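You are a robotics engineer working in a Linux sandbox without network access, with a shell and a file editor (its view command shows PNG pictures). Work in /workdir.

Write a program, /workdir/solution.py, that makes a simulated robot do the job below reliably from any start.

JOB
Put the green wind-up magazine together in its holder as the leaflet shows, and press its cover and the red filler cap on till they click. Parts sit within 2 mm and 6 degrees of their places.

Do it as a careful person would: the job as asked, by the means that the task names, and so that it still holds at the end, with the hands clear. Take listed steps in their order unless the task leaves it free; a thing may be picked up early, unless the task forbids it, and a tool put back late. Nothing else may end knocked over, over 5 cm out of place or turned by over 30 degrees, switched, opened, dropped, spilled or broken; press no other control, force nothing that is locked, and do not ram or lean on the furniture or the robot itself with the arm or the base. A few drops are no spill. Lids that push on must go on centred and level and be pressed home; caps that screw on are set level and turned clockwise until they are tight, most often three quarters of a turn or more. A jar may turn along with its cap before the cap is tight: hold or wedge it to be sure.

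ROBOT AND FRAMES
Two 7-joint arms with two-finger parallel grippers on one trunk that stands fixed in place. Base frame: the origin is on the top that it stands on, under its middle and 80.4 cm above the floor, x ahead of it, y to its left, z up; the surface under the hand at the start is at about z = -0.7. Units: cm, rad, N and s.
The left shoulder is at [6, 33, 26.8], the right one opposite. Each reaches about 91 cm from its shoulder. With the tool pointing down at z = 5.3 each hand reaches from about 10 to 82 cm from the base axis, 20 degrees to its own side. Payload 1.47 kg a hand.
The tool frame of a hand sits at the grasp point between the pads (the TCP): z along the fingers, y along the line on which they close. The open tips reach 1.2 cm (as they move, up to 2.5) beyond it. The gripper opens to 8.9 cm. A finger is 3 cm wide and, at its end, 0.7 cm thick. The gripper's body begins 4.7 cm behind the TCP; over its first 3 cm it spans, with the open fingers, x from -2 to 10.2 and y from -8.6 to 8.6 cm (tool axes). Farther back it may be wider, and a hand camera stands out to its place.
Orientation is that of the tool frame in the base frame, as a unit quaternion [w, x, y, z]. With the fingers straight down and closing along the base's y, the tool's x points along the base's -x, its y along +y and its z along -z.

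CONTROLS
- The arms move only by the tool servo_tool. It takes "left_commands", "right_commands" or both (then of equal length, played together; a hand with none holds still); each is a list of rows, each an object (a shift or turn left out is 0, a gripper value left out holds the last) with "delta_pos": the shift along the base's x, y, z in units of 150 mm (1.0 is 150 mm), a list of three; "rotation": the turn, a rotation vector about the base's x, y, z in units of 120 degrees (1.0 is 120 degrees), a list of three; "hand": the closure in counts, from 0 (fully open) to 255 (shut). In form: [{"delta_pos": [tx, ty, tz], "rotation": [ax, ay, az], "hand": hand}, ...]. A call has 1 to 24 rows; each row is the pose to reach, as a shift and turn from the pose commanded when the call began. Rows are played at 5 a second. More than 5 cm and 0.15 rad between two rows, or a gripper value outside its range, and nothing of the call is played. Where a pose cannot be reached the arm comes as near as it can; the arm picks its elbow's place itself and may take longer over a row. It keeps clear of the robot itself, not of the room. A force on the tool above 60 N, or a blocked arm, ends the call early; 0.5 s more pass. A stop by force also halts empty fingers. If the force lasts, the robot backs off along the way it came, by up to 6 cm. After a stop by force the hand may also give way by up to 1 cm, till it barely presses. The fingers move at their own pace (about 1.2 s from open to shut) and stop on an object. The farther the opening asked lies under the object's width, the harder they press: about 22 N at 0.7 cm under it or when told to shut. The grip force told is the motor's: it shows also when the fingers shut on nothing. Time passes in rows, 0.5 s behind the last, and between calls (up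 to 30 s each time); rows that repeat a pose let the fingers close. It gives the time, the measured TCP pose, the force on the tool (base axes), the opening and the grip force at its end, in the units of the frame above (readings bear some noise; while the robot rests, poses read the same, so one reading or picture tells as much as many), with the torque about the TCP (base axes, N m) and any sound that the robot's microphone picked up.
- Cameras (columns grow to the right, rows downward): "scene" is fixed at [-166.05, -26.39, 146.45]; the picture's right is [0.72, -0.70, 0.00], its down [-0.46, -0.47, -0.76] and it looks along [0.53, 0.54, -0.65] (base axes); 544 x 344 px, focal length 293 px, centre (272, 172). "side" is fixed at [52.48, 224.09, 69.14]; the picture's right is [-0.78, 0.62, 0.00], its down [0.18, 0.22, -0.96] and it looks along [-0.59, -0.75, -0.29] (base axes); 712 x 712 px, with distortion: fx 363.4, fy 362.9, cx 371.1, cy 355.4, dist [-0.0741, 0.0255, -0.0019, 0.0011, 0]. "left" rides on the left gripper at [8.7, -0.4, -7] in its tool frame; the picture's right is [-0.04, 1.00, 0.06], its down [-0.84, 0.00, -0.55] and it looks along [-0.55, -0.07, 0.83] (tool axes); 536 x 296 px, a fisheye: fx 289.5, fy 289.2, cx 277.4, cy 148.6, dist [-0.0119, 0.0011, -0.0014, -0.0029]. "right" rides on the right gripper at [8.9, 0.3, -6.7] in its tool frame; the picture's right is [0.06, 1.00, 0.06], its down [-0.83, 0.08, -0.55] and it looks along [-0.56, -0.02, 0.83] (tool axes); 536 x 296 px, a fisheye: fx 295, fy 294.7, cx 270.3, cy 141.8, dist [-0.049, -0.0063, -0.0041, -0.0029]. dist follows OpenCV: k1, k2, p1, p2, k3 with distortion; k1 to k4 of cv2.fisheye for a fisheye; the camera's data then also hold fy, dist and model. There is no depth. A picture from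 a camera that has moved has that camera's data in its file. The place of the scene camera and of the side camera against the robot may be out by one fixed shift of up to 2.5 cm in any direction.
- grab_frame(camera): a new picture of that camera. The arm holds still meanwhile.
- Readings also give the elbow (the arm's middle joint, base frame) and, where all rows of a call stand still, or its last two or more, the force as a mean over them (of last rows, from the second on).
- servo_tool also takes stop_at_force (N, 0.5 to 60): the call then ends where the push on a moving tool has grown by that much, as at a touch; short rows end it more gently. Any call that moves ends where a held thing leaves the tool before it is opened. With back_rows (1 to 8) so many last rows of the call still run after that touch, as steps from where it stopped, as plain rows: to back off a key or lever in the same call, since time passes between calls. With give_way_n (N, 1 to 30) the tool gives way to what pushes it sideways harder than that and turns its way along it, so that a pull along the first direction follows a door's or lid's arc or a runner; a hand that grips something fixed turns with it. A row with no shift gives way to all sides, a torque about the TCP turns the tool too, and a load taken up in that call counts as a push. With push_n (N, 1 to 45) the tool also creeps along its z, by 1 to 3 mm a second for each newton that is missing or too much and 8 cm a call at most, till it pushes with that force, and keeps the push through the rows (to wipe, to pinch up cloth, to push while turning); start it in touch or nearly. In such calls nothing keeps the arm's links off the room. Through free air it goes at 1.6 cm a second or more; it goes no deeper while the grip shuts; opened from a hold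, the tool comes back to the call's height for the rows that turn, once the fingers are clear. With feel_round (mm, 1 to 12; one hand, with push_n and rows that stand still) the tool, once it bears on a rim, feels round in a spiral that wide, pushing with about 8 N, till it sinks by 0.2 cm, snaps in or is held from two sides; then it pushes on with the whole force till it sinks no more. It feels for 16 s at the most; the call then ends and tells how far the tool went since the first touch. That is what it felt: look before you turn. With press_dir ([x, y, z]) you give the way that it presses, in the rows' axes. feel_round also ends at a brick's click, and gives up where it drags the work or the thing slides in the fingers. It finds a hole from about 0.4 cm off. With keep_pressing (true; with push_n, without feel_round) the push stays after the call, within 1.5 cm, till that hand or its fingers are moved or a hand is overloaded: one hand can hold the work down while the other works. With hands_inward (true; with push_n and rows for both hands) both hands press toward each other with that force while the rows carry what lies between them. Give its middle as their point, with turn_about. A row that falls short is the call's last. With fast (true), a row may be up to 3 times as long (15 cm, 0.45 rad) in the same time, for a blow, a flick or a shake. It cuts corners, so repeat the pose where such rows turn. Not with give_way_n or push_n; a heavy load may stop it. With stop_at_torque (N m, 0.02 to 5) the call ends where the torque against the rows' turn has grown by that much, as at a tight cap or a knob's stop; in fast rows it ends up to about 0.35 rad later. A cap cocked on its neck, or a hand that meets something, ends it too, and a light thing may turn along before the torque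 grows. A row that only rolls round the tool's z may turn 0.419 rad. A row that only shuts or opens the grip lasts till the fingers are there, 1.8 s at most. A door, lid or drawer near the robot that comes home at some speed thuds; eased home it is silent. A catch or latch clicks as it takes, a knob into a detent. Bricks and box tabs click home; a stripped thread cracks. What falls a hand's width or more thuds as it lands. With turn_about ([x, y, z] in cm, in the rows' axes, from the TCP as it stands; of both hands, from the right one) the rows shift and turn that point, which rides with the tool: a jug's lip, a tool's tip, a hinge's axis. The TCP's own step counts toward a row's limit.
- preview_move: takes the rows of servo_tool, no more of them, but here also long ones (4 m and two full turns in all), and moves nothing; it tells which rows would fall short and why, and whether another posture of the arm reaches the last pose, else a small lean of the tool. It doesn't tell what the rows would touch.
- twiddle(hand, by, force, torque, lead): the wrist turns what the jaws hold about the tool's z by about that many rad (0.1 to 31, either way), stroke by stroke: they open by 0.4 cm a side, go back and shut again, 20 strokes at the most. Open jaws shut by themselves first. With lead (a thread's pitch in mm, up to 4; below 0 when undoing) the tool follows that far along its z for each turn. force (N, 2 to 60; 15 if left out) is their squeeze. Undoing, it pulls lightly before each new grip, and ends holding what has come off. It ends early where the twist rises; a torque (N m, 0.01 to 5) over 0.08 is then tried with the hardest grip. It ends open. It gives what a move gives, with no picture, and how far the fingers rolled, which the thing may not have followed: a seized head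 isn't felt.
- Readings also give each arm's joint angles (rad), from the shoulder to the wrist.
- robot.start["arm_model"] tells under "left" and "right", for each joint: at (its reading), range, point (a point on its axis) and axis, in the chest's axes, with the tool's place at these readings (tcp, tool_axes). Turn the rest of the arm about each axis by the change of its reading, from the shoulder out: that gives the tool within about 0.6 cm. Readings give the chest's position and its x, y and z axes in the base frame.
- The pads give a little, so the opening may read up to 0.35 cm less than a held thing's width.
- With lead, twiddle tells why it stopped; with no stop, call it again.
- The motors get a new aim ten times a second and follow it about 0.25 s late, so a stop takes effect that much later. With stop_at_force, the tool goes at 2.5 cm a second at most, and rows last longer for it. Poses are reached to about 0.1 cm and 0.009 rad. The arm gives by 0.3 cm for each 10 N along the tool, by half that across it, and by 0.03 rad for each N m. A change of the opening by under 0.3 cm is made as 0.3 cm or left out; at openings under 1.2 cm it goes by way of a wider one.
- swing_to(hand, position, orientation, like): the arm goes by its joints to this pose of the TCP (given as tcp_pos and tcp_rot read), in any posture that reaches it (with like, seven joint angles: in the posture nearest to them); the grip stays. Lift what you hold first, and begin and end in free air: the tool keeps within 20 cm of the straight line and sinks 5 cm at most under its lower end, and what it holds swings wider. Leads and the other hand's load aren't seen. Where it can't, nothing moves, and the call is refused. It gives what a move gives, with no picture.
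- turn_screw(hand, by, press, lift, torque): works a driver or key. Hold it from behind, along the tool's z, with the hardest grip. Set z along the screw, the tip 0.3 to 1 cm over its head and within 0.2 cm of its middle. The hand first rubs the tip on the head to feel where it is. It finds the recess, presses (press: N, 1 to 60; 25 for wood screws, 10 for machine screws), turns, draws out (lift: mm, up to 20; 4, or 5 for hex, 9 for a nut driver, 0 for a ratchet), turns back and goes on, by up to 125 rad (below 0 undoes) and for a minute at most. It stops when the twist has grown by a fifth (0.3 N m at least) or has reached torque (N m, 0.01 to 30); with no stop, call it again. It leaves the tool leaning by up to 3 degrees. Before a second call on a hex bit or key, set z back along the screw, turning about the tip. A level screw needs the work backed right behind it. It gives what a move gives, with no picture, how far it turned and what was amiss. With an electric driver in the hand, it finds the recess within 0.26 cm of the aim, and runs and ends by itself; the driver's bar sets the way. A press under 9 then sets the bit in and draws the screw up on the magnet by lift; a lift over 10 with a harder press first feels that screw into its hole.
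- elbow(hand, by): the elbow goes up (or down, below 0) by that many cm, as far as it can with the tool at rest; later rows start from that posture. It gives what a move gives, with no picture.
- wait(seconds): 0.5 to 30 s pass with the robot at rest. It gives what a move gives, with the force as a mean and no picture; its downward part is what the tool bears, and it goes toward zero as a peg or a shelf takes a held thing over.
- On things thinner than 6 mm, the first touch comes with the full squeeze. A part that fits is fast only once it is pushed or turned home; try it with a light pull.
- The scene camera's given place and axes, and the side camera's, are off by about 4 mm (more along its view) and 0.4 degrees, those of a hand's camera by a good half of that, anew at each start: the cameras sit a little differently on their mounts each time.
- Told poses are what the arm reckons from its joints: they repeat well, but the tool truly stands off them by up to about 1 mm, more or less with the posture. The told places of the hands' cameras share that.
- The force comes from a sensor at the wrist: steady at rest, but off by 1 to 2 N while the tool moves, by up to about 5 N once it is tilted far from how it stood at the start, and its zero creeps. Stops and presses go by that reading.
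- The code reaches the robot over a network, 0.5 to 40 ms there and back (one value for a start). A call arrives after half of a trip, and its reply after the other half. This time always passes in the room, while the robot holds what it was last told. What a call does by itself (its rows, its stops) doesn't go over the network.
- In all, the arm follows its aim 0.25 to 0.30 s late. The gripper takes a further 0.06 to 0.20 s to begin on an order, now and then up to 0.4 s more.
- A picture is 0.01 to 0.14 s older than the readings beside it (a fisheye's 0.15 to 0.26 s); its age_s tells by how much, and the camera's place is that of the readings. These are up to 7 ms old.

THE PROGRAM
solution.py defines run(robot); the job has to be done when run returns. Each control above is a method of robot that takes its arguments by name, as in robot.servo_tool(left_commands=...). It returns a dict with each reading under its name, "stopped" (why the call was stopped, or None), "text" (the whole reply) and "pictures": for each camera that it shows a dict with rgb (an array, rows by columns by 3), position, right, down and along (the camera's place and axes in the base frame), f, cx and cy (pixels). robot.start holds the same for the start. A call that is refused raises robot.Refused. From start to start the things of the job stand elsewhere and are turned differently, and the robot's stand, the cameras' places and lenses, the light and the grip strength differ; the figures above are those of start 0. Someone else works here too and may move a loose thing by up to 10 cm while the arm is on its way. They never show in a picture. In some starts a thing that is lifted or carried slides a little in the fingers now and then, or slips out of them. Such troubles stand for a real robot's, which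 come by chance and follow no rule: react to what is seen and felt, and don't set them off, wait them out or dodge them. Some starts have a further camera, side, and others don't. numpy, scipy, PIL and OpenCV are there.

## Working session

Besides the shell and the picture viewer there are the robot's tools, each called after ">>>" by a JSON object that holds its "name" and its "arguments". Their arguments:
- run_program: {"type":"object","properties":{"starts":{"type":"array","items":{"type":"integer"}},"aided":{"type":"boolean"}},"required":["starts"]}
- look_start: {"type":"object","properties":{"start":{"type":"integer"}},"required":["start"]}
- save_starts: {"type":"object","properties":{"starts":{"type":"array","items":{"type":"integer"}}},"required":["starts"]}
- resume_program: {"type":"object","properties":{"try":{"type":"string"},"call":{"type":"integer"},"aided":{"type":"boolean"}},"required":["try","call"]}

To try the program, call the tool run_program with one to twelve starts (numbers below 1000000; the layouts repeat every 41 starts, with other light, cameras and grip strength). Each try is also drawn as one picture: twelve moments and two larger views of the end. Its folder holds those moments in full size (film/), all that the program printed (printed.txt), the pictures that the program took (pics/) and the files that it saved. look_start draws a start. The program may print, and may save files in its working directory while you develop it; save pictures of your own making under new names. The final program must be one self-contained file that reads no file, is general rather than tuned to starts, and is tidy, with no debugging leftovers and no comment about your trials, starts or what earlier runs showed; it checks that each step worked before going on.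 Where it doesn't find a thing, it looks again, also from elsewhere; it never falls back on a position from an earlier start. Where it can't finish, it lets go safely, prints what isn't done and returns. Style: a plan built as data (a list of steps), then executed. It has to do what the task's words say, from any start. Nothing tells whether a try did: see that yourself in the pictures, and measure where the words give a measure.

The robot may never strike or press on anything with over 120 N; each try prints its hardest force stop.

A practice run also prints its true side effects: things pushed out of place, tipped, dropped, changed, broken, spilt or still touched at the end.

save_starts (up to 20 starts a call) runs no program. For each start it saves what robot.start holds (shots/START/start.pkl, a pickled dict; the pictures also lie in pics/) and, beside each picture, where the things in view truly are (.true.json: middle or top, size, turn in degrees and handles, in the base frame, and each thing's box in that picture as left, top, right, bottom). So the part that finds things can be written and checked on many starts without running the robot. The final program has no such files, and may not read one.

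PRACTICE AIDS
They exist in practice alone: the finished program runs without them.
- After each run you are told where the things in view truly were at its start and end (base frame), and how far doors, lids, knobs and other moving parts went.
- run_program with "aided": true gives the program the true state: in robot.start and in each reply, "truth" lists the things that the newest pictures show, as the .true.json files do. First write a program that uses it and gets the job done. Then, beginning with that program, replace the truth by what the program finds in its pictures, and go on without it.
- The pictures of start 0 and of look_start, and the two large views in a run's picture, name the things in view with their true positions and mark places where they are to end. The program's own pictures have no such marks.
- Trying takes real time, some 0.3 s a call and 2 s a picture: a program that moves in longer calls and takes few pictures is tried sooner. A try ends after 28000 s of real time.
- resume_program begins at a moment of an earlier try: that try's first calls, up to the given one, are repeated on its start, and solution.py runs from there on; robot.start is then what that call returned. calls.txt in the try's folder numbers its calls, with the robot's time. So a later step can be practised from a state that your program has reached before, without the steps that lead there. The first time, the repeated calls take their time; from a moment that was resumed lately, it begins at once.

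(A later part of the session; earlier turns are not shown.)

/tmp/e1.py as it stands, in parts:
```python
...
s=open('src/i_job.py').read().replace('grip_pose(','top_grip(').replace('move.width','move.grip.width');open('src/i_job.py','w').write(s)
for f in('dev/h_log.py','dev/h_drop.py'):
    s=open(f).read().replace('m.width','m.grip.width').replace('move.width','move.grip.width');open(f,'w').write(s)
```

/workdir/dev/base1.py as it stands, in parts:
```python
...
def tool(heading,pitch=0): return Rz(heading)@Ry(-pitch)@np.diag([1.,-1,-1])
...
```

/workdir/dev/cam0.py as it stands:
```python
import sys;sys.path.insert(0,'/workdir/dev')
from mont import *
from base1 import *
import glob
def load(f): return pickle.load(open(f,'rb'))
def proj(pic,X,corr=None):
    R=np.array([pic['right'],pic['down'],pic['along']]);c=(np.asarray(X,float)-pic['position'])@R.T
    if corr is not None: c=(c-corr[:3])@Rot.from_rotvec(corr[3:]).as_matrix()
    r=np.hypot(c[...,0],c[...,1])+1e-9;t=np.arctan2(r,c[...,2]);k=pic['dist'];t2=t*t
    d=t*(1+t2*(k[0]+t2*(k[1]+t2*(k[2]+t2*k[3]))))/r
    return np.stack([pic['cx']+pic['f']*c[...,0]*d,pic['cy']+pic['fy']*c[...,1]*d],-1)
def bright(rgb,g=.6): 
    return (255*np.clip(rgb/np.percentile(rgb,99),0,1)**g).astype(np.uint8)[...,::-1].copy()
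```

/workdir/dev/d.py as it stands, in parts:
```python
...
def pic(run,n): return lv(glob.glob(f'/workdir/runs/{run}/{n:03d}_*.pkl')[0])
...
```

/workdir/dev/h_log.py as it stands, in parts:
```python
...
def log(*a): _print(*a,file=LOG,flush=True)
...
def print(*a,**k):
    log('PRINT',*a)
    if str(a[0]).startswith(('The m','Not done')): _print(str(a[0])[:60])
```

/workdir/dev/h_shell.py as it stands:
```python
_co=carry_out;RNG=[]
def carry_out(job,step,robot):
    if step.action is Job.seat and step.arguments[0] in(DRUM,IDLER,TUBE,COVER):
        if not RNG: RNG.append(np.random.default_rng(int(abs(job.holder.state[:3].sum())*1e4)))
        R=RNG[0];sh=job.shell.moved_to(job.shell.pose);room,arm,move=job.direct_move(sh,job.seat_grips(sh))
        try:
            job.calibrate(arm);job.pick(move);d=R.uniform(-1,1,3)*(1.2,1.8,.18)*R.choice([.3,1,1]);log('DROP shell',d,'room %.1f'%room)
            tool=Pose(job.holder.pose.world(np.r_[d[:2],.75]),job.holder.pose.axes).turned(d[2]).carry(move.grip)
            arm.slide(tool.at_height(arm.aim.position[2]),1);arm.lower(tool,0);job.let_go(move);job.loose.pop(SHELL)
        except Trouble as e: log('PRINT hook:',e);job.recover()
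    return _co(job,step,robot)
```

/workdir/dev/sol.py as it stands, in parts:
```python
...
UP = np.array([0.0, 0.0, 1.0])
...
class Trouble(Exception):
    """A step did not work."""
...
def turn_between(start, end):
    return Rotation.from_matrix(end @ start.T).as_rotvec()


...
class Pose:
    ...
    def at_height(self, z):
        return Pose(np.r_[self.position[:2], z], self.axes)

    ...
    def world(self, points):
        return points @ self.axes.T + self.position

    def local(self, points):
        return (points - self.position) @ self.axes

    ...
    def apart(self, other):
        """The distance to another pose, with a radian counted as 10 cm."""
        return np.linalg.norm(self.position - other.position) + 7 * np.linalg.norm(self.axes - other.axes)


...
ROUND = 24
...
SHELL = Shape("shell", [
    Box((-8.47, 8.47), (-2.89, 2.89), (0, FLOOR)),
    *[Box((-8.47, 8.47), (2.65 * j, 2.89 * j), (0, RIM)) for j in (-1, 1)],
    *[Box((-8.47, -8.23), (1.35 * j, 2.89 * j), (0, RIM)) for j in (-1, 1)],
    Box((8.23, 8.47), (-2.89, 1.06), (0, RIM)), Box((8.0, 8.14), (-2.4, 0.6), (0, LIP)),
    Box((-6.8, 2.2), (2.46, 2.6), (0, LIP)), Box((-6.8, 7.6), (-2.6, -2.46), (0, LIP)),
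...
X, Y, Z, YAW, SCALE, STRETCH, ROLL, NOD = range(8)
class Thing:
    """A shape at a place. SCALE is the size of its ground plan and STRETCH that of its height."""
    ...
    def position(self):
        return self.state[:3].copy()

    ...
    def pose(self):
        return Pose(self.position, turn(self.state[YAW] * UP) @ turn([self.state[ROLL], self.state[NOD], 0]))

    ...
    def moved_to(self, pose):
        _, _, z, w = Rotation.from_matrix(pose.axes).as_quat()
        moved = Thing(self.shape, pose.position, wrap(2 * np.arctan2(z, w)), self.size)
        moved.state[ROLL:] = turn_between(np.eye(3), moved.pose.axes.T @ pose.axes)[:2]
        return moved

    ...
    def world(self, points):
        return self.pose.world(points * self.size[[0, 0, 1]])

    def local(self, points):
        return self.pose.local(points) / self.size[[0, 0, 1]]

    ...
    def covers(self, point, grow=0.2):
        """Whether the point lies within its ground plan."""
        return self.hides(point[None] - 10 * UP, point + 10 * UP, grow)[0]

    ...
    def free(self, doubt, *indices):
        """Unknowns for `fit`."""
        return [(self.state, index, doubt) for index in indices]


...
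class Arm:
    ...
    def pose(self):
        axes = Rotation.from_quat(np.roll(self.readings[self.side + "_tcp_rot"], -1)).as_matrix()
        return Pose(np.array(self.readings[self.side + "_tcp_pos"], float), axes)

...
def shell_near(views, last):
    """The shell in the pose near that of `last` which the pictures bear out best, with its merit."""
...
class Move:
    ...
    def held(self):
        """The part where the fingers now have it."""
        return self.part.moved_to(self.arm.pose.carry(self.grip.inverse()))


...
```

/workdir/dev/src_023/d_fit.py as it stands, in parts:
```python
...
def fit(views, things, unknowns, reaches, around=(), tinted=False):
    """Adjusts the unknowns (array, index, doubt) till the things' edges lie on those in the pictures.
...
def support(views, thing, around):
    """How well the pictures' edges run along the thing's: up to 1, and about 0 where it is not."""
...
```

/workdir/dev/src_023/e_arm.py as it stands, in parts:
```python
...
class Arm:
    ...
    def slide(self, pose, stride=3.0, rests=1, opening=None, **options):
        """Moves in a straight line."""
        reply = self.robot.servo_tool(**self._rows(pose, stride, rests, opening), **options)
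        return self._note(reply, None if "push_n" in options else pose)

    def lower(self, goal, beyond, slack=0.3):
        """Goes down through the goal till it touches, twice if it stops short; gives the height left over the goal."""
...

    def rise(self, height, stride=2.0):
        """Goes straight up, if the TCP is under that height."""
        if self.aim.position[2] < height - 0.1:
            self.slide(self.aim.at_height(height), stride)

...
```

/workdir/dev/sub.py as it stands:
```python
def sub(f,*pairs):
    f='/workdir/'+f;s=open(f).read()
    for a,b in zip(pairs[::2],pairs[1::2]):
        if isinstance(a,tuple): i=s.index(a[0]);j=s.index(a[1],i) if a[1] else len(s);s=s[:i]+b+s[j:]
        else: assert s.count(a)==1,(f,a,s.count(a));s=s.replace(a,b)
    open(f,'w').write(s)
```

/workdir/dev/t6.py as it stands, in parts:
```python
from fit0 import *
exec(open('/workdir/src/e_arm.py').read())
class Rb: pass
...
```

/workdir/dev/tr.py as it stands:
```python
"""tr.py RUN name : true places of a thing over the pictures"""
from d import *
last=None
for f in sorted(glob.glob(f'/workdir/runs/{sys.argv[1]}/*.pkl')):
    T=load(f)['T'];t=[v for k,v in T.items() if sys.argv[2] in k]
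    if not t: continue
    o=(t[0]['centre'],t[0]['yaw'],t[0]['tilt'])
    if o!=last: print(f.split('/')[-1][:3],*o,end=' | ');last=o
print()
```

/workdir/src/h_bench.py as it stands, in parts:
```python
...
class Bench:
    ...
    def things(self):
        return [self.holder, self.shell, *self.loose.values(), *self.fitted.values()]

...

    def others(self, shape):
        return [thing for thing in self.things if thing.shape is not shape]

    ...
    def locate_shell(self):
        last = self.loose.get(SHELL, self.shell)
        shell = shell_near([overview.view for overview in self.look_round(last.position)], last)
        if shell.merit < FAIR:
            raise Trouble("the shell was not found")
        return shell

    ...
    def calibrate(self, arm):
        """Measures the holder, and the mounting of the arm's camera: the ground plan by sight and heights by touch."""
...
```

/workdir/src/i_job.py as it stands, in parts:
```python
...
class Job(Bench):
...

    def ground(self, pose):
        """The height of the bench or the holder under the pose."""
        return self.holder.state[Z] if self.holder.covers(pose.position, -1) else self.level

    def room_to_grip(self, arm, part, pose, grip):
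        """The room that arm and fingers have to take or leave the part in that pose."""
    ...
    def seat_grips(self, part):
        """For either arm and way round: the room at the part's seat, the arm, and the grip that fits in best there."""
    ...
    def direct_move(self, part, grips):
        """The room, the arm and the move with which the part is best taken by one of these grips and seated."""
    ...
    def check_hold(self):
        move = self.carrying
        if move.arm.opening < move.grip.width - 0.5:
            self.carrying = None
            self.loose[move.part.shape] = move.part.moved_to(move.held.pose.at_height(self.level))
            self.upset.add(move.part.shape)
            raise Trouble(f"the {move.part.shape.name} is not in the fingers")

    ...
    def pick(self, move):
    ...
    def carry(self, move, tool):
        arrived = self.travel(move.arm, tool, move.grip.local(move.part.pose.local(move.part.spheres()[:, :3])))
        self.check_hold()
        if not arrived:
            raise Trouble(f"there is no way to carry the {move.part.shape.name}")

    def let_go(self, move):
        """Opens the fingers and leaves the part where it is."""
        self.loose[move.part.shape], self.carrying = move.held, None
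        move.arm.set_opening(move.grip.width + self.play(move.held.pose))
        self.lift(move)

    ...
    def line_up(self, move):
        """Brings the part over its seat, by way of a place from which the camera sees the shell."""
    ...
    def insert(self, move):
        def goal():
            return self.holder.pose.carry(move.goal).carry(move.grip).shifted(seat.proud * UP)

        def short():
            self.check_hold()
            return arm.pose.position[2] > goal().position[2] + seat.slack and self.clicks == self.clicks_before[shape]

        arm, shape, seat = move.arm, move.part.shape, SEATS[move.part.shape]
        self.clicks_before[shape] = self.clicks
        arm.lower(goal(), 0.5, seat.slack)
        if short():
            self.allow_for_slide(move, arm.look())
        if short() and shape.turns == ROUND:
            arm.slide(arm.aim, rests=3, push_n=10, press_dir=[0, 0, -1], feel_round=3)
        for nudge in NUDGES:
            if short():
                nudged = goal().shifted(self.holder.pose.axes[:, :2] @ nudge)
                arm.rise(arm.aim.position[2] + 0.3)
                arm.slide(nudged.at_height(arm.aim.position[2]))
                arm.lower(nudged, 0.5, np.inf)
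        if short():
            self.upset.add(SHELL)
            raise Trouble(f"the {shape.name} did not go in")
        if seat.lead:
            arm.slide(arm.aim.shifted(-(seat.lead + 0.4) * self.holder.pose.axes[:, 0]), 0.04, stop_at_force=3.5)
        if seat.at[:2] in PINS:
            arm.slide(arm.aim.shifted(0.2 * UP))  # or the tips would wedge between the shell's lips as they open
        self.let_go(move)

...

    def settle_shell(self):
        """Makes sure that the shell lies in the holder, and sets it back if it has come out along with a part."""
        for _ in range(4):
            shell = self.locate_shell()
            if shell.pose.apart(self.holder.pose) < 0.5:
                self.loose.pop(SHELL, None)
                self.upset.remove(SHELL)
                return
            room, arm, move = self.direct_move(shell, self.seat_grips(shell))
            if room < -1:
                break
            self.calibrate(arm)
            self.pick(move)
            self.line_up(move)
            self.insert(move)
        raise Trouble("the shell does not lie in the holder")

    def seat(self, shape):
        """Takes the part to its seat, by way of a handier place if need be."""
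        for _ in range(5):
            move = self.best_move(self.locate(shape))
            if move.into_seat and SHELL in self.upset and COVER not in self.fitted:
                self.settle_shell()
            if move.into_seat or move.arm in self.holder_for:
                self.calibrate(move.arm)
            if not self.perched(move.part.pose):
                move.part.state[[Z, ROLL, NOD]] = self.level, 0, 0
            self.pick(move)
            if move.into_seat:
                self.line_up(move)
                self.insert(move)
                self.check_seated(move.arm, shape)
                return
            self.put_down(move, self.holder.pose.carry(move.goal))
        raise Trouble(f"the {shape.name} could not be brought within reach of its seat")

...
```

```bash
cd /workdir/dev && cat d.py | head -70 && cat show.py && OMP_NUM_THREADS=1 python show.py 027_start319 82 83 84 92
```

```text
import sys,os;sys.path.insert(0,'/workdir/dev')
from cam0 import load,bright,mont,glob,q2R,pickle,time
import sol
from sol import *
def view(f,me=None):
    d=load(f);h=d['hand'];r=d['read']
    v=View(d['pic'],Pose(np.array(r[h+'_tcp_pos'],float),q2R(r[h+'_tcp_rot'])),r[h+'_opening'],np.zeros(6) if me is None else me[h]);v.T=d['T'];v.hand=h;v.f=f;v.read=r;return v
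def views(run,tag,me=None): return [view(f,me) for f in sorted(glob.glob(f'{run}/*_{tag}.pkl'))]
def draw(v,things,sc=2,around=()):
    im=cv2.resize(bright(v.picture['rgb']),None,fx=sc,fy=sc,interpolation=cv2.INTER_CUBIC)
    for t in things:
        for u in v.project(t.world(v.visible_edges(t,[*things,*around])[:,0])): cv2.circle(im,tuple(int(round(x*16)) for x in (u+.5)*sc-.5),12,(255,0,255),-1,cv2.LINE_AA,4)
    return im
def crop(im,u,w,h):
    im=cv2.copyMakeBorder(im,h,h,w,w,0);x,y=np.clip(np.array(u,int),0,np.array(im.shape[1::-1])-[2*w,2*h])+[w,h];return im[y-h//2:y+h//2,x-w//2:x+w//2]
SH=dict((s.name,s) for s in(DRUM,WHEEL,IDLER,FEED,TUBE,BALLAST,COVER,CAP))
def true_size(T):
    if not all(k in T for k in('green magazine cover','winding wheel','red filler cap')): return (T['green magazine shell']['size'][0]/16.94,T['green magazine shell']['size'][2]/2.04)
    return (T['green magazine cover']['size'][0]/16.94,(T['green magazine cover']['size'][2]+T['green magazine shell']['size'][2]+T['winding wheel']['size'][2]+T['red filler cap']['size'][2])/(1.585+2.04+1.875+1.56))
def true_thing(T,shape):
    t=T[shape.name if shape.name in T else 'green magazine shell'];return Thing(shape,t['centre'][:2]+[t['foot_top_z'][0]],np.radians(t['yaw']),true_size(T))
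np.set_printoptions(precision=2,suppress=True,linewidth=200)
class _R: pass
def arms_of(run):
    r=_R();r.start=load('/workdir/shots/%d/start.pkl'%(int(run.split('start')[-1])%41));return [Arm(r,h,dict(r.start)) for h in('right','left')]
def over(v,arms): return Overview(v,np.vstack([MAST]+[a.silhouette(np.array(v.read[a.side+'_joint angles'])) for a in arms]))
def prep(run):
    me={h:np.zeros(6) for h in('left','right')}
    V=views(run,'first',me)+views(run,'over',me)
    if len(V)<5: return None
    A=arms_of(run);O=[over(v,A) for v in V]
    for o in O:
        h=o.spot_holder(-.5)
        if h and support([o.view],h,[in_holder(h)])>.3: break
    calibrate(V,h,h.free(1,X,Y,Z)+h.free(.05,YAW,SCALE));return O,h,V[-1].T
def lv(f):
    """view from a full run, with the program's beliefs"""
    d=load(f);v=view(f,d['me']);S=dict(SH,holder=HOLDER,shell=SHELL);v.things={}
    for n,st in d['things'].items(): t=Thing(S[n],st[:3]);t.state=st.copy();v.things[n]=t
    if 'shell' in v.things: v.things['shell'].state=v.things['holder'].state
    v.held=None
    if d['grip']: n,p,a=d['grip'];v.held=v.things[n]=v.things[n].moved_to(v.tool.carry(Pose(p,a).inverse()))
    return v
def pic(run,n): return lv(glob.glob(f'/workdir/runs/{run}/{n:03d}_*.pkl')[0])
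def job_at(run,n):
    P=[pic(run,k) for k in range(1,n+1)];v=P[-1];r=_R();r.start=load('/workdir/shots/%d/start.pkl'%(int(run.split('start')[-1])%41));j=Job(r)
    j.arms[0].readings.update(v.read);me=load(v.f)['me']
    for a in j.arms:
        a.aim=a.pose;a.mount_error[:]=me[a.side];a.parking=np.array(([p for p in P if p.hand!=a.side] or [p for p in(pic(run,k) for k in range(n,min(n+15,len(glob.glob(f'/workdir/runs/{run}/*.pkl'))))) if p.hand!=a.side] or P)[-1].read[a.side+'_joint angles'])
        if a.side==v.hand: j.working=a
    j.holder,j.shell=v.things['holder'],v.things['shell'];j.loose={t.shape:t for k,t in v.things.items() if k in SH}
    zone=WORK_ZONE*np.sign(j.holder.pose.axes[0,1]);j.space.allow(np.c_[j.holder.pose.world(zone),np.zeros(len(zone))])
    for p in P: p.mount_error=me[p.hand]
    j.O=[over(p,j.arms) for p in P if p.eye[2]>24 and 'cal' not in p.f];j.overviews=j.O[:];j.relief=Relief(j.holder,j.space.feet);j.surveys=1;[setattr(t,"merit",1.) for t in j.loose.values()];j.carve();return j
def relief_im(j,T):
    im=cv2.resize(cv2.applyColorMap((j.space.heights*8).astype(np.uint8),cv2.COLORMAP_TURBO)[::-1,::-1],None,fx=4,fy=4,interpolation=0)
    P=lambda x,y:(int((119.5-y)*4),int((99.5-x)*4))
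    for n,t in T.items():
        if 'centre' not in t: continue
        Q=turn(np.radians(t['yaw'])*UP)[:2,:2];cv2.polylines(im,[np.array([P(*(t['centre'][:2]+Q@(np.array(k)*t['size'][:2])/2)) for k in((1,1),(1,-1),(-1,-1),(-1,1))])],True,(255,255,255))
    return crop(im,P(*j.holder.state[:2]),536,340)
def scatter(x,y,c,s,lab=''):
    im=np.full((330,420,3),255,np.uint8);x,y=np.array(x),np.array(y);P=lambda a,b:(int(30+380*(a-x.min())/np.ptp(x)),int(305-295*(b-y.min())/np.ptp(y)))
    for v,ax in((x,0),(y,1)):
        st=[k for k in(.05,.1,.2,.5,1,2,5,10,20) if np.ptp(v)/k<13][0]
        for t in np.arange(np.ceil(v.min()/st)*st,v.max(),st):
            a,b=(P(t,y.min()),P(t,y.max())) if ax==0 else (P(x.min(),t),P(x.max(),t));cv2.line(im,a,b,(220,)*3);cv2.putText(im,'%g'%round(t,2),(a[0]-8,a[1]+14) if ax==0 else (2,a[1]),0,.33,(0,0,0))
    K=dict(g=(0,170,0),c=(255,200,0),k=(0,0,0),r=(0,0,255),m=(255,0,255))
    for a,b,k,r in zip(x,y,c,np.broadcast_to(s,len(x))): cv2.circle(im,P(a,b),int(r),K[k],-1,cv2.LINE_AA)
    cv2.putText(im,lab,(120,328),0,.38,(0,0,0));return im
"""show.py run n n n ... (negative: without overlay)"""
from d import *
ims=[];L=[]
for a in sys.argv[1:]:
    if 'start' in a: run=a;continue
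    v=pic(run,abs(int(a)));ims.append(draw(v,list(v.things.values()) if int(a)>0 else [],1));L.append(v.f[14:-4])
mont(ims,2 if len(ims)<5 else 3,'/workdir/dev/c.png',L)
```

View /workdir/dev/c.png

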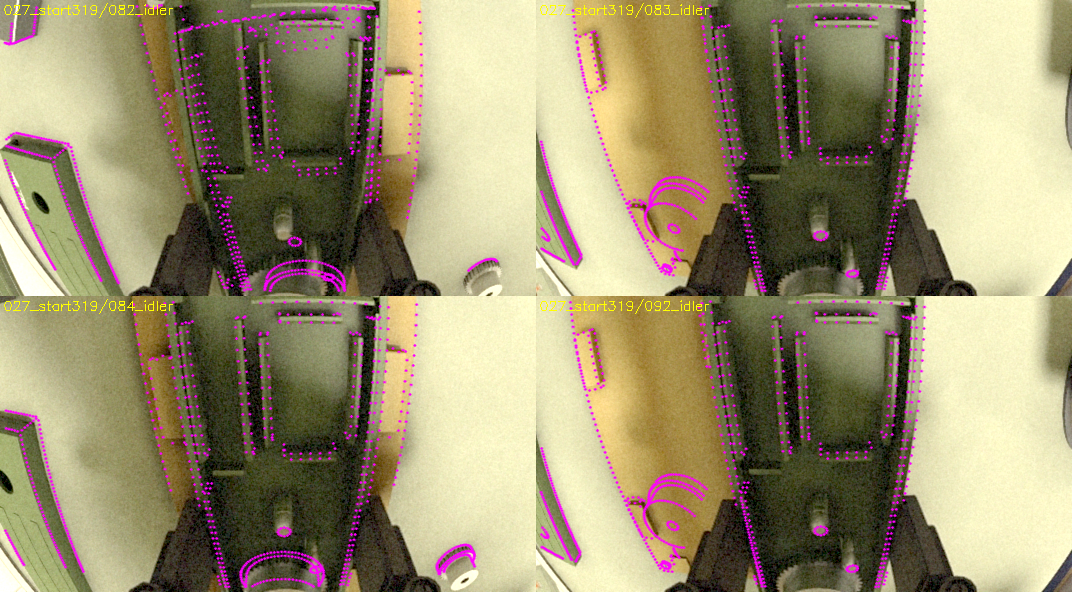

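```bash
cd /workdir/dev && cat > t55.py <<'E'
from d import *
import re
for run in ('027_start319','027_start320','027_start321','027_start322'):
    L=open(f'/workdir/runs/{run}/log.txt').read().split('\n')
    for i,l in enumerate(L):
        m=re.search(r'pic (\d+)_',l)
        if not m: continue
        nxt=[x for x in L[i+1:i+9] if x.startswith('lower insert')]
        if not nxt or not any(x.startswith('sight_holder') for x in L[i+1:i+4]): continue
        v=pic(run,int(m[1]))
        if v.held is None or v.held.shape is not SHELL: continue
        h=v.held;p=h.moved_to(h.pose)
        s0=support([v],p,())
        r=fit([v],[p],p.free(.2,X,Y,Z)+p.free(.05,YAW,ROLL,NOD),(6,4,3,2,1.5))
        print(run[-3:],m[1],v.hand[0],nxt[0].split()[2],'sup %.2f->%.2f'%(s0,r),h.pose.local(p.position),np.round(h.pose.axes.T@turn_between(h.pose.axes,p.pose.axes),3),'grip rot',np.round(h.pose.axes.T@v.tool.axes[:,1],3))
E
OMP_NUM_THREADS=1 OPENBLAS_NUM_THREADS=1 python t55.py; sed -n '/^def fit/,/^def refine/p' ../src/d_fit.py; sed -n '/^def refine/,$p' ../src/d_fit.py
```

```text
319 025 r 0.17 sup 0.48->0.55 [ 0.   -0.02  0.  ] [-0.03 -0.   -0.  ] grip rot [-0. -1.  0.]
319 083 l 0.55 sup 0.31->0.56 [-0.01  0.05 -0.02] [ 0.01 -0.   -0.01] grip rot [-0. -1. -0.]
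319 092 l 0.11 sup 0.31->0.54 [-0.02  0.04 -0.03] [-0.01 -0.   -0.01] grip rot [-0. -1.  0.]
319 118 l 0.55 sup 0.35->0.55 [-0.01  0.01 -0.  ] [-0.01  0.01  0.  ] grip rot [-0. -1.  0.]
319 128 l 0.50 sup 0.34->0.56 [-0.07  0.    0.05] [-0.01  0.01 -0.  ] grip rot [-0. -1.  0.]
319 155 l 0.28 sup 0.24->0.47 [0.   0.07 0.17] [ 0.05  0.01 -0.01] grip rot [-0. -1. -0.]
319 180 l 0.33 sup 0.16->0.46 [-0.04  0.01 -0.12] [0.02 0.01 0.  ] grip rot [-0. -1.  0.]
320 032 r 0.48 sup 0.37->0.53 [-0.02  0.    0.01] [-0.   -0.01 -0.  ] grip rot [-0. -1.  0.]
320 058 r 0.88 sup 0.33->0.54 [-0.01 -0.04  0.06] [ 0.   -0.01  0.  ] grip rot [-0. -1. -0.]
320 067 r 0.83 sup 0.28->0.49 [-0.03  0.02 -0.04] [ 0.02 -0.01  0.01] grip rot [-0. -1. -0.]
320 083 r 0.00 sup 0.36->0.56 [-0.01  0.01  0.04] [ 0.01 -0.   -0.  ] grip rot [ 0. -1. -0.]
320 109 r 0.50 sup 0.35->0.56 [-0.    0.02  0.08] [-0.    0.01 -0.  ] grip rot [-0. -1. -0.]
320 119 r 0.51 sup 0.35->0.57 [ 0.05 -0.02  0.03] [ 0. -0.  0.] grip rot [-0. -1. -0.]
320 129 r 0.47 sup 0.36->0.55 [-0.03  0.01  0.02] [ 0.03 -0.    0.  ] grip rot [-0. -1. -0.]
320 184 r 0.59 sup 0.32->0.47 [0.   0.   0.02] [0. 0. 0.] grip rot [-0. -1. -0.]
322 036 l 0.01 sup 0.41->0.58 [ 0.03 -0.03  0.06] [-0.02  0.    0.  ] grip rot [-0. -1.  0.]
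322 067 l 0.02 sup 0.41->0.57 [ 0.01 -0.01  0.07] [-0.01  0.01 -0.  ] grip rot [-0. -1. -0.]
322 097 l 0.01 sup 0.47->0.57 [ 0.03 -0.02 -0.  ] [-0. -0.  0.] grip rot [-0. -1.  0.]
322 127 l 0.07 sup 0.32->0.49 [ 0.05 -0.02  0.07] [ 0.01 -0.   -0.  ] grip rot [-0. -1. -0.]
def fit(views, things, unknowns, reaches, around=(), tinted=False):
    """Adjusts the unknowns (array, index, doubt) till the things' edges lie on those in the pictures.

    `reaches` are the search widths of the rounds in pixels. Gives the share of the edges that agree.
    """
    def values():
        return np.array([array[index] for array, index, _ in unknowns])

    def misses():
        return np.concatenate([((view.project(thing.world(points)) - pixels) * across).sum(1)
                               for view, thing, points, pixels, across, _ in matches])

    first, trust = values(), np.array([doubt for _, _, doubt in unknowns]) ** -2.0
    for reach in reaches:
        matches = []
        for view, thing in product(views, things):
            edges = view.visible_edges(thing, {*things, *around})
            edges = edges[edges[:, 2].any(1)] if tinted else edges
            if len(edges):
                matches.append((view, thing, edges[:, 0], *view.match(thing, edges, reach, tinted)))
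        if not matches:
            return 0.0
        strength, miss, slopes = np.concatenate([match[-1] for match in matches]), misses(), []
        for array, index, _ in unknowns:
            array[index] += 1e-5
            slopes.append((misses() - miss) / 1e-5)
            array[index] -= 1e-5
        slopes, step = np.array(slopes), np.zeros(len(unknowns))
        for _ in range(8):
            weighted = slopes * strength / (1 + ((miss + step @ slopes) / (0.3 * reach)) ** 2) ** 2
            step = -np.linalg.solve(weighted @ slopes.T + np.diag(trust), weighted @ miss + (values() - first) * trust)
        for (array, index, _), change in zip(unknowns, step):
            array[index] += change
    return float(np.mean(strength * (np.abs(miss + step @ slopes) < 0.7)))


def support(views, thing, around):
    """How well the pictures' edges run along the thing's: up to 1, and about 0 where it is not."""
    votes = [np.zeros(5)]
    for view in views:
        edges = view.visible_edges(thing, around)
        if len(edges):
            pixels, across = view.trace(thing, edges)
            votes.append((sample(view.field, pixels) * across).sum(1))
    return float(np.concatenate(votes).mean())


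def measure(views, part, around, reaches=(12, 8, 5, 3, 2, 1.5)):
    """Refines the place of a part that lies level at about the height it is given."""
    unknowns = part.free(1, X, Y) + part.free(0.03, Z) + part.free(0.2, YAW) * (part.shape.turns < ROUND)
    if part.shape.tint and len(reaches) > 3:
        fit(views, [part], unknowns, reaches[:-2], around, tinted=True)
        reaches = reaches[-3:]
    fit(views, [part], unknowns, reaches, around)


def refine(views, part, around):
def refine(views, part, around):
    """Measures a part from several first guesses, since its upper and lower edges may be taken for each other."""
    along = np.cross(views[-1].tool.axes[:, 1], UP)
    trials = [part.moved_to(part.pose.shifted(shift * along)) for shift in (0, -0.2, 0.2, -0.4, 0.4)]
    for trial in trials:
        measure(views, trial, around, (3, 2, 1.5))
    part.state[:] = max(trials, key=lambda trial: support(views, trial, around)).state
```

```bash
cd /workdir; grep -n "locate_shell\|PRINT\|left the tool" runs/027_start321/log.txt | cut -c1-120 | head -24; dev/dg 027_start321 "left the tool" 14; cat dev/t54.py; grep -n "def apart" -A3 src/a_head.py; cd dev; python tr.py 027_start321 "green magazine shell" | cut -c1-900
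```

```text
200:locate_shell m0.62 apart 2.69 true -0.09,-0.04,-0.12 yaw -1 TILT 3 (2.2s)
214:  #194 t299.7 servo r [24.07, 12.25, 6.35] F [0.3, -0.3, 0.3] w 4.12 1.1  {'stopped': 'stopped in row 5 (right hand)
215:PRINT Trying to seat the spring drum: the shell is not in the fingers.
234:locate_shell m0.39 apart 2.85 true -0.50,-0.20,0.88 yaw -1 TILT 3 (2.3s)
235:PRINT Trying to seat the spring drum: the shell does not lie in the holder.
251:locate_shell m0.48 apart 2.87 true -0.46,0.07,1.25 yaw -0 TILT 3 (2.6s)
252:PRINT Trying to seat the spring drum: the shell does not lie in the holder.
270:locate_shell m0.40 apart 2.65 true -0.42,-0.17,0.76 yaw -0 TILT 3 (2.4s)
271:PRINT Trying to seat the spring drum: the shell does not lie in the holder.
287:locate_shell m0.45 apart 2.24 true -0.10,0.01,0.92 yaw -0 TILT 3 (2.5s)
288:PRINT Trying to seat the spring drum: the shell does not lie in the holder.
306:locate_shell m0.44 apart 2.48 true 0.13,-0.15,1.82 yaw -0 TILT 3 (2.5s)
307:PRINT Trying to seat the spring drum: the shell does not lie in the holder.
323:locate_shell m0.40 apart 2.40 true -0.25,0.05,1.15 yaw -1 TILT 3 (2.5s)
324:PRINT Trying to seat the spring drum: the shell does not lie in the holder.
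342:locate_shell m0.42 apart 2.35 true -0.36,-0.22,0.93 yaw -1 TILT 3 (2.4s)
343:PRINT Trying to seat the spring drum: the shell does not lie in the holder.
359:locate_shell m0.43 apart 3.21 true -0.67,0.03,1.67 yaw -1 TILT 3 (2.4s)
360:PRINT Trying to seat the spring drum: the shell does not lie in the holder.
378:locate_shell m0.44 apart 2.40 true -0.33,-0.20,0.94 yaw -0 TILT 3 (2.3s)
379:PRINT Trying to seat the spring drum: the shell does not lie in the holder.
384:PRINT Not done: seat the spring drum; seat the winding wheel; seat the idler gear; seat the feed gear; seat the oran
#194 SLIP|! the shell is not in the fingers.|@035 mv right T 3.5 p0.00 |@038 locate_shell m0.39 apart 2.85 -0.50,-0.20,0.88 yaw -1 TILT 3|! the shell does not lie in the holder.|@039 mv right T 3.5 p0.00 |@042 locate_shell m0.48 apart 2.87 -0.46,0.07,1.25 yaw -0 TILT 3|! the shell does not lie in the holder.|@043 mv right T 3.5 p0.00 |@046 locate_shell m0.40 apart 2.65 -0.42,-0.17,0.76 yaw -0 TILT 3|! the shell does not lie in the holder.|@047 mv right T 3.5 p0.00 |@050 locate_shell m0.45 apart 2.24 -0.10,0.01,0.92 yaw -0 TILT 3|! the shell does not lie in the holder.|
"""shell_near on the three slanted views of examine"""
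from d import *
import re
from multiprocessing import Pool
def one(c):
    run,n=c;V=[pic(run,k) for k in(n-2,n-1,n)];h=V[-1].things['holder'];t=time.process_time();s=shell_near(V,V[-1].things['shell']);T=V[-1].T['green magazine shell']
    return '%s@%d m%.2f apart %.2f err %s yaw %.0f tilt %.0f/%d %.0fs'%(run[-3:],n,s.merit,s.pose.apart(h.pose),T['centre']-s.world(1.02*UP),np.degrees(wrap(np.radians(T['yaw'])-s.state[YAW])),np.degrees(s.tilt),T['tilt'],time.process_time()-t)
C=[]
for run,k in(('026_start303',4),('023_start202',4),('023_start204',1),('023_start230',1),('025_start290',2),('026_start307',1)):
    L=open(f'/workdir/runs/{run}/log.txt').read().splitlines()
    N=[int(re.search(r'pic (\d+)',L[i-1]).group(1)) for i,l in enumerate(L) if l.startswith('best_lie 5v') and float(l.split(' z ')[1].split()[0])>.7];C+=[(run,n) for n in N[:2*k:2]]
if __name__=='__main__': print('\n'.join(Pool(2).map(one,C)))
79:    def apart(self, other):
80-        """The distance to another pose, with a radian counted as 10 cm."""
81-        return np.linalg.norm(self.position - other.position) + 7 * np.linalg.norm(self.axes - other.axes)
001 [22.5, 12.8, 1.4] -84.0 0 | 015 [22.5, 12.7, 1.4] -84.0 0 | 025 [24.1, 12.3, 1.8] -88.0 3 | 034 [24.1, 12.3, 1.9] -88.0 3 | 035 [23.8, 12.3, 1.8] -87.0 3 | 
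```

```bash
cd /workdir && python - <<'E'
import sys;sys.path.insert(0,'dev')
from sub import sub
sub('src/i_job.py','''    def ground(self, pose):
        """The height of the bench or the holder under the pose."""
        return self.holder.state[Z] if self.holder.covers(pose.position, -1) else self.level

''','',
'''        if short() and shape.turns == ROUND:
            arm.slide(arm.aim, rests=3, push_n=10, press_dir=[0, 0, -1], feel_round=3)
''','''        if short() and shape.turns == ROUND:
            arm.feel_round()
''',
('    def settle_shell(self):','    def seat(self, shape):'),'''    def settle_shell(self):
        """Makes sure that the shell lies in the holder, and sets it back if it has come out along with a part."""
        for _ in range(5):
            shell = self.locate_shell()
            if shell.pose.apart(self.holder.pose) < 0.45:
                self.loose.pop(SHELL, None)
                self.upset.remove(SHELL)
                return
            room, arm, move = self.direct_move(shell, self.seat_grips(shell))
            if room < -1:
                break
            self.calibrate(arm)
            self.pick(move)
            self.line_up(move)
            goal = self.holder.pose.carry(move.grip)
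            arm.lower(goal, 0.5)
            for blocks in (0.4, 0.2):  # it may rest on those at its sides, and then on the lower ones at its ends
                self.check_hold()
                if arm.pose.position[2] > goal.position[2] + blocks:
                    arm.feel_round()
            self.let_go(move)
        raise Trouble("the shell does not lie in the holder")

''')
sub('src/h_bench.py','''    def others(self, shape):''','''    def ground(self, pose):
        """The height of the bench or the holder under the pose."""
        return self.holder.state[Z] if self.holder.covers(pose.position, -1) else self.level

    def others(self, shape):''',
'''        last = self.loose.get(SHELL, self.shell)
        shell =''','''        last = self.loose.get(SHELL, self.shell)
        last = last.moved_to(last.pose.at_height(self.ground(last.pose)))
        shell =''')
sub('src/e_arm.py','''    def rise(self, height''','''    def feel_round(self):
        """Presses what is held down lightly, and searches in a spiral for the place where it sinks in."""
        self.slide(self.aim, rests=3, push_n=10, press_dir=[0, 0, -1], feel_round=3)

    def rise(self, height''')
E
dev/build.sh dev/h_log.py dev/h_shell.py; cd dev; cat > t56.py <<'E'
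from d import *
for n in (38,42,46,50,54):
    V=[pic('027_start321',k) for k in(n-2,n-1,n)];h=V[-1].things['holder'];last=Thing(SHELL,h.position);last.state=load(V[-1].f)['things']['shell'].copy()
    last=last.moved_to(last.pose.at_height(h.state[Z]));s=shell_near(V,last);T=V[-1].T['green magazine shell']
    print(n,'m%.2f apart %.2f err %s tilt %.0f/%d'%(s.merit,s.pose.apart(h.pose),T['centre']-s.world(1.02*UP),np.degrees(s.tilt),T['tilt']))
E
OMP_NUM_THREADS=1 OPENBLAS_NUM_THREADS=1 python t56.py
```

```text
2077 solution.py
38 m0.60 apart 2.40 err [-0.03 -0.01 -0.01] tilt 3/3
42 m0.63 apart 2.34 err [-0.04 -0.   -0.02] tilt 3/3
46 m0.59 apart 2.35 err [-0.02 -0.   -0.02] tilt 3/3
50 m0.64 apart 2.27 err [-0.02 -0.02 -0.03] tilt 3/3
54 m0.57 apart 2.35 err [-0.03 -0.02  0.  ] tilt 3/3
```

>>> {"name": "run_program", "arguments": {"starts": [319,320,321], "aided": true}}

```text
start 319: the program ran to its end; ended at 1308 s after 801 calls; force stops 0; side effects: none; picture: runs/028_start319/film.png
truly, at the start (base frame, cm): winding wheel middle [7.8, 22.3, 0.6], turned 3.0 degrees; spring drum middle [41.5, 26.1, 0.6], turned 117.0 degrees; idler gear middle [20.4, -8.0, 0.6], turned -39.0 degrees; feed gear middle [17.1, 9.7, 0.6], turned 43.0 degrees; orange feed tube middle [35.8, -22.0, 0.6], turned -7.0 degrees; ballast weight middle [40.6, -9.6, 0.6], turned 62.0 degrees; green magazine cover middle [45.5, 7.1, 0.5], turned -101.0 degrees; red filler cap middle [13.7, 18.2, 0.5], turned 123.0 degrees; yellow pellet bottle middle [25.9, 25.8, 7.0], turned 60.0 degrees; magazine leaflet middle [65.0, 5.2, 14.1], turned -88.0 degrees; green magazine shell middle [28.6, 3.4, 1.7], turned -89.0 degrees; pen pot middle [51.0, 44.8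, 5.0], turned 52.0 degrees; brass thumb nut middle [28.8, -45.3, 5.0], turned -89.0 degrees; loader leaflet middle [65.4, -51.6, 14.1], turned -89.0 degrees; black crank middle [29.3, -53.3, 5.7], turned -89.0 degrees; grey loader cover middle [29.2, -52.0, 3.8], turned -89.0 degrees
truly, at the end (base frame, cm): winding wheel middle [28.5, 10.7, 1.9], turned 120.0 degrees; spring drum middle [28.5, 7.0, 1.9], turned 120.0 degrees; orange feed tube middle [30.4, -2.7, 1.9], turned -89.0 degrees; ballast weight middle [27.8, -2.3, 1.9], turned 91.0 degrees; green magazine cover middle [28.6, 3.4, 2.5], turned -89.0 degrees; red filler cap middle [28.4, -1.9, 3.7], turned 108.0 degrees
The magazine is assembled.

start 320: the program ran to its end; ended at 1104 s after 685 calls; force stops 0; side effects: none; picture: runs/028_start320/film.png
truly, at the start (base frame, cm): winding wheel middle [31.0, 1.3, 0.6], turned 170.0 degrees; spring drum middle [28.5, 31.9, 0.6], turned 63.0 degrees; idler gear middle [35.0, 24.0, 0.6], turned -145.0 degrees; feed gear middle [32.2, -14.7, 0.6], turned -128.0 degrees; orange feed tube middle [32.0, 15.0, 0.6], turned 165.0 degrees; ballast weight middle [10.3, 41.2, 0.6], turned -105.0 degrees; green magazine cover middle [40.6, 10.6, 0.5], turned 99.0 degrees; red filler cap middle [11.6, 5.0, 0.5], turned -172.0 degrees; magazine leaflet middle [58.8, 10.2, 14.9], turned -90.0 degrees; pen pot middle [51.3, 50.9, 4.9], turned 9.0 degrees; green magazine shell middle [22.6, 10.0, 1.6], turned -90.0 degrees
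truly, at the end (base frame, cm): winding wheel middle [22.6, 17.1, 1.8], turned -176.0 degrees; spring drum middle [22.6, 13.5, 1.8], turned 63.0 degrees; idler gear middle [21.5, 10.8, 1.8], turned -156.0 degrees; feed gear middle [22.6, 8.7, 1.8], turned -98.0 degrees; orange feed tube middle [24.4, 4.1, 1.8], turned -90.0 degrees; ballast weight middle [21.8, 4.6, 1.8], turned 90.0 degrees; green magazine cover middle [22.6, 10.0, 2.4], turned -90.0 degrees; red filler cap middle [22.4, 4.9, 3.6], turned 115.0 degrees
The magazine is assembled.

start 321: the program ran to its end; ended at 1639 s after 984 calls; force stops 0; side effects: none; picture: runs/028_start321/film.png
truly, at the start (base frame, cm): winding wheel middle [32.7, -12.3, 0.2], turned -96.0 degrees; spring drum middle [25.4, 30.0, 0.2], turned -33.0 degrees; idler gear middle [17.0, 44.0, 0.2], turned -28.0 degrees; feed gear middle [6.2, 11.2, 0.2], turned -83.0 degrees; orange feed tube middle [9.1, 19.3, 0.2], turned 76.0 degrees; ballast weight middle [37.0, 44.8, 0.2], turned -13.0 degrees; green magazine cover middle [39.0, -2.7, 0.1], turned 145.0 degrees; red filler cap middle [12.1, 5.1, 0.1], turned -89.0 degrees; yellow pellet bottle middle [38.4, 59.0, 6.4], turned -176.0 degrees; magazine leaflet middle [58.9, 14.3, 13.9], turned -83.0 degrees; green magazine shell middle [22.5, 12.8, 1.4], turned -84.0 degrees
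truly, at the end (base frame, cm): winding wheel middle [21.6, 20.0, 1.6], turned -58.0 degrees; spring drum middle [22.1, 16.3, 1.6], turned -114.0 degrees; idler gear middle [21.2, 13.4, 1.6], turned 143.0 degrees; orange feed tube middle [24.9, 6.9, 1.6], turned -84.0 degrees; ballast weight middle [22.3, 7.1, 1.6], turned 96.0 degrees; green magazine cover middle [22.5, 12.8, 2.3], turned -84.0 degrees; red filler cap middle [22.8, 7.5, 3.6], turned -68.0 degrees
The magazine is assembled.
```

```bash
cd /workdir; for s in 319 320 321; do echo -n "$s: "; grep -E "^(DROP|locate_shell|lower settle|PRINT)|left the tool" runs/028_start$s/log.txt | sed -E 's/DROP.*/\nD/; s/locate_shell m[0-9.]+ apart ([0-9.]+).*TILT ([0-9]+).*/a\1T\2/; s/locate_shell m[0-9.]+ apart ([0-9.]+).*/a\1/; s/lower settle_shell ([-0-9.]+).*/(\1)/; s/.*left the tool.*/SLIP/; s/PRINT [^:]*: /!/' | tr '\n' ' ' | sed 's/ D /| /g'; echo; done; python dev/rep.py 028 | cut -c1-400
```

```text
319: | a2.60 (0.51) a0.08 | a2.39T2 (0.55) a0.16 | a2.96T6 SLIP !the shell is not in the fingers. a3.30T6 (0.07) a0.21 | a1.74T7 SLIP !the shell is not in the fingers. a2.81T6 (0.60) a0.20 PRINT The magazine is assembled. 
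320: | a1.15T5 (0.46) a0.11 | a2.83T6 (0.07) a0.09 | a1.00T2 (0.06) a0.11 | a2.26T6 (0.51) a0.10 PRINT The magazine is assembled. 
321: | a2.30 (0.52) a0.80T1 SLIP !the shell is not in the fingers. a1.61T3 (0.01) a0.07 SLIP !the shell is not in the fingers a0.24 | a3.30T2 (0.55) a0.19 | a1.59T3 (0.06) a0.26 !the green magazine cover does not sit in its place. a0.35 !the green magazine cover does not sit in its place. a0.37 PRINT The magazine is assembled. 
319(L32) calls 801 t 1308.3 cpu 110 MB 264 relays 2 ref 0 | SLIPx2 shell is not in fingers.x2 tube+0.72 The magazine is assembled.
320(L33) calls 685 t 1104.3 cpu 64 MB 252 relays 1 ref 0 | slide0.25 slide0.20 on+0.30 on+0.41 on+0.38 The magazine is assembled.
321(L34) calls 982 t 1638.8 cpu 153 MB 253 relays 6 ref 2 | SLIPx2 shell is not in fingers. hook: shell is not in fingers tube+0.75 on+0.94 on+1.06 on+0.55 cover does not sit in its place.x2 on+0.88 on+0.57 on+0.47 The magazine is assembled.
```

```bash
cd /workdir && dev/dg 028_start321 "===== lay the cover" 70; grep -n "heard" runs/028_start321/log.txt | cut -c1-60; grep RESULT runs/028_start321/log.txt | tr '\n' '|'; cd dev; python tr.py 028_start321 "green magazine shell" | cut -d'|' -f20- | cut -c1-600;  python tr.py 028_start321 "green magazine cover" | cut -c1-900
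```

```text
===== lay the cover on #669|@124 mv left T 1.6 p0.00 |@127 locate_shell m0.45 apart 1.59 -0.07,0.05,-0.20 yaw 0 TILT 3|@129 pick -0.01|@131 settle_shell 0.06|@134 locate_shell m0.43 apart 0.26 -0.02,-0.01,-0.01 yaw -0|@136 pick 0.01|@138 insert 0.94|@139 insert 1.06|insert 0.55|insert 0.17|touch -0.02|@140 chk 0.41 -0.08,0.16,-0.03 yaw -0|! does not sit in its place.|@145 bl 5v 0.54 d0 tilt 0 z 2.2 -0.05,0.04,0.04 yaw -0|mv left F 3.2 p0.00 |@147 pick 0.04|put_down 0.04|@149 mv left T 2.8 p0.00 |@152 locate_shell m0.45 apart 0.35 -0.12,-0.01,-0.02 yaw -0|@154 pick -0.00|@156 insert 0.11|touch 0.10|@157 chk 0.36 -0.08,0.35,-0.26 yaw -1 TILT 1|! does not sit in its place.|@162 bl 5v 0.58 d0 tilt 2 z 2.1 -0.06,0.04,-0.19 yaw -0 TILT 1|mv left F 2.5 p0.02 |@164 pick 0.02|put_down 0.35|@166 mv left T 2.8 p0.00 |@169 locate_shell m0.43 apart 0.37 -0.02,0.03,-0.07 yaw -0|@171 pick 0.02|@173 insert 0.88|@174 insert 0.57|insert 0.47|insert -0.06|touch -0.04|@175 chk 0.41 -0.10,0.15,-0.02 yaw -0|===== press the cover till it clicks #931|touch 0.19|touch 0.07|===== set the filler cap in #939|@176 mv left T 3.1 p0.00 |@178 pick 0.03|@180 insert -0.03|touch -0.01|@181 chk 0.40 -0.07,0.09,0.01|===== press the filler cap till it clicks #971|touch 0.18|touch 0.08|PRINT The magazine is assembled.|
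1080:  #936 t1567.2 servo l [22.47, 12.69, 5.48] F [-9.1, 15
1132:  #976 t1628.9 servo l [22.97, 7.35, 6.85] F [-10.7, 14
RESULT true -0.05,-0.00,0.04|RESULT true 0.06,0.01,0.04|RESULT true 0.10,0.04,0.03|RESULT true -0.04,0.03,0.04|RESULT true 0.10,-0.09,0.04 yaw -0|RESULT true -0.02,-0.03,0.03 yaw -0|RESULT true -0.06,0.02,0.14 yaw -0|RESULT true -0.06,0.02,0.04 yaw -0|RESULT true -0.09,-0.02,0.19|RESULT true -0.10,-0.12,0.09| 105 [22.4, 12.8, 1.3] -84.0 0 | 122 [22.5, 12.8, 1.4] -84.0 0 | 123 [23.1, 12.2, 1.8] -82.0 3 | 130 [23.1, 12.1, 1.8] -83.0 3 | 131 [29.7, 15.6, 4.9] -84.0 0 | 132 [22.5, 12.7, 1.3] -84.0 0 | 139 [22.4, 12.7, 1.3] -84.0 0 | 157 [22.4, 12.8, 1.3] -84.0 0 | 165 [22.5, 12.8, 1.3] -84.0 0 | 174 [22.4, 12.8, 1.3] -84.0 0 | 175 [22.4, 12.7, 1.3] -84.0 0 | 176 [22.4, 12.8, 1.3] -84.0 0 | 181 [22.5, 12.7, 1.3] -83.0 0 | 
001 [39.0, -2.7, 0.1] 145.0 0 | 138 [29.7, 15.5, 4.5] -84.0 0 | 139 [22.4, 12.8, 3.4] -84.0 0 | 140 [22.4, 12.7, 2.4] -84.0 0 | 148 [32.5, 13.9, 0.1] -84.0 0 | 156 [29.7, 15.6, 4.6] -84.0 0 | 157 [22.4, 12.8, 2.5] -84.0 1 | 165 [32.4, 13.9, 0.1] -84.0 0 | 172 [32.5, 13.9, 0.1] -84.0 0 | 173 [29.7, 15.6, 4.6] -84.0 0 | 174 [22.4, 12.8, 3.4] -84.0 0 | 175 [22.4, 12.8, 2.4] -84.0 0 | 176 [22.4, 12.8, 2.3] -84.0 0 | 181 [22.5, 12.7, 2.3] -83.0 0 | 
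```

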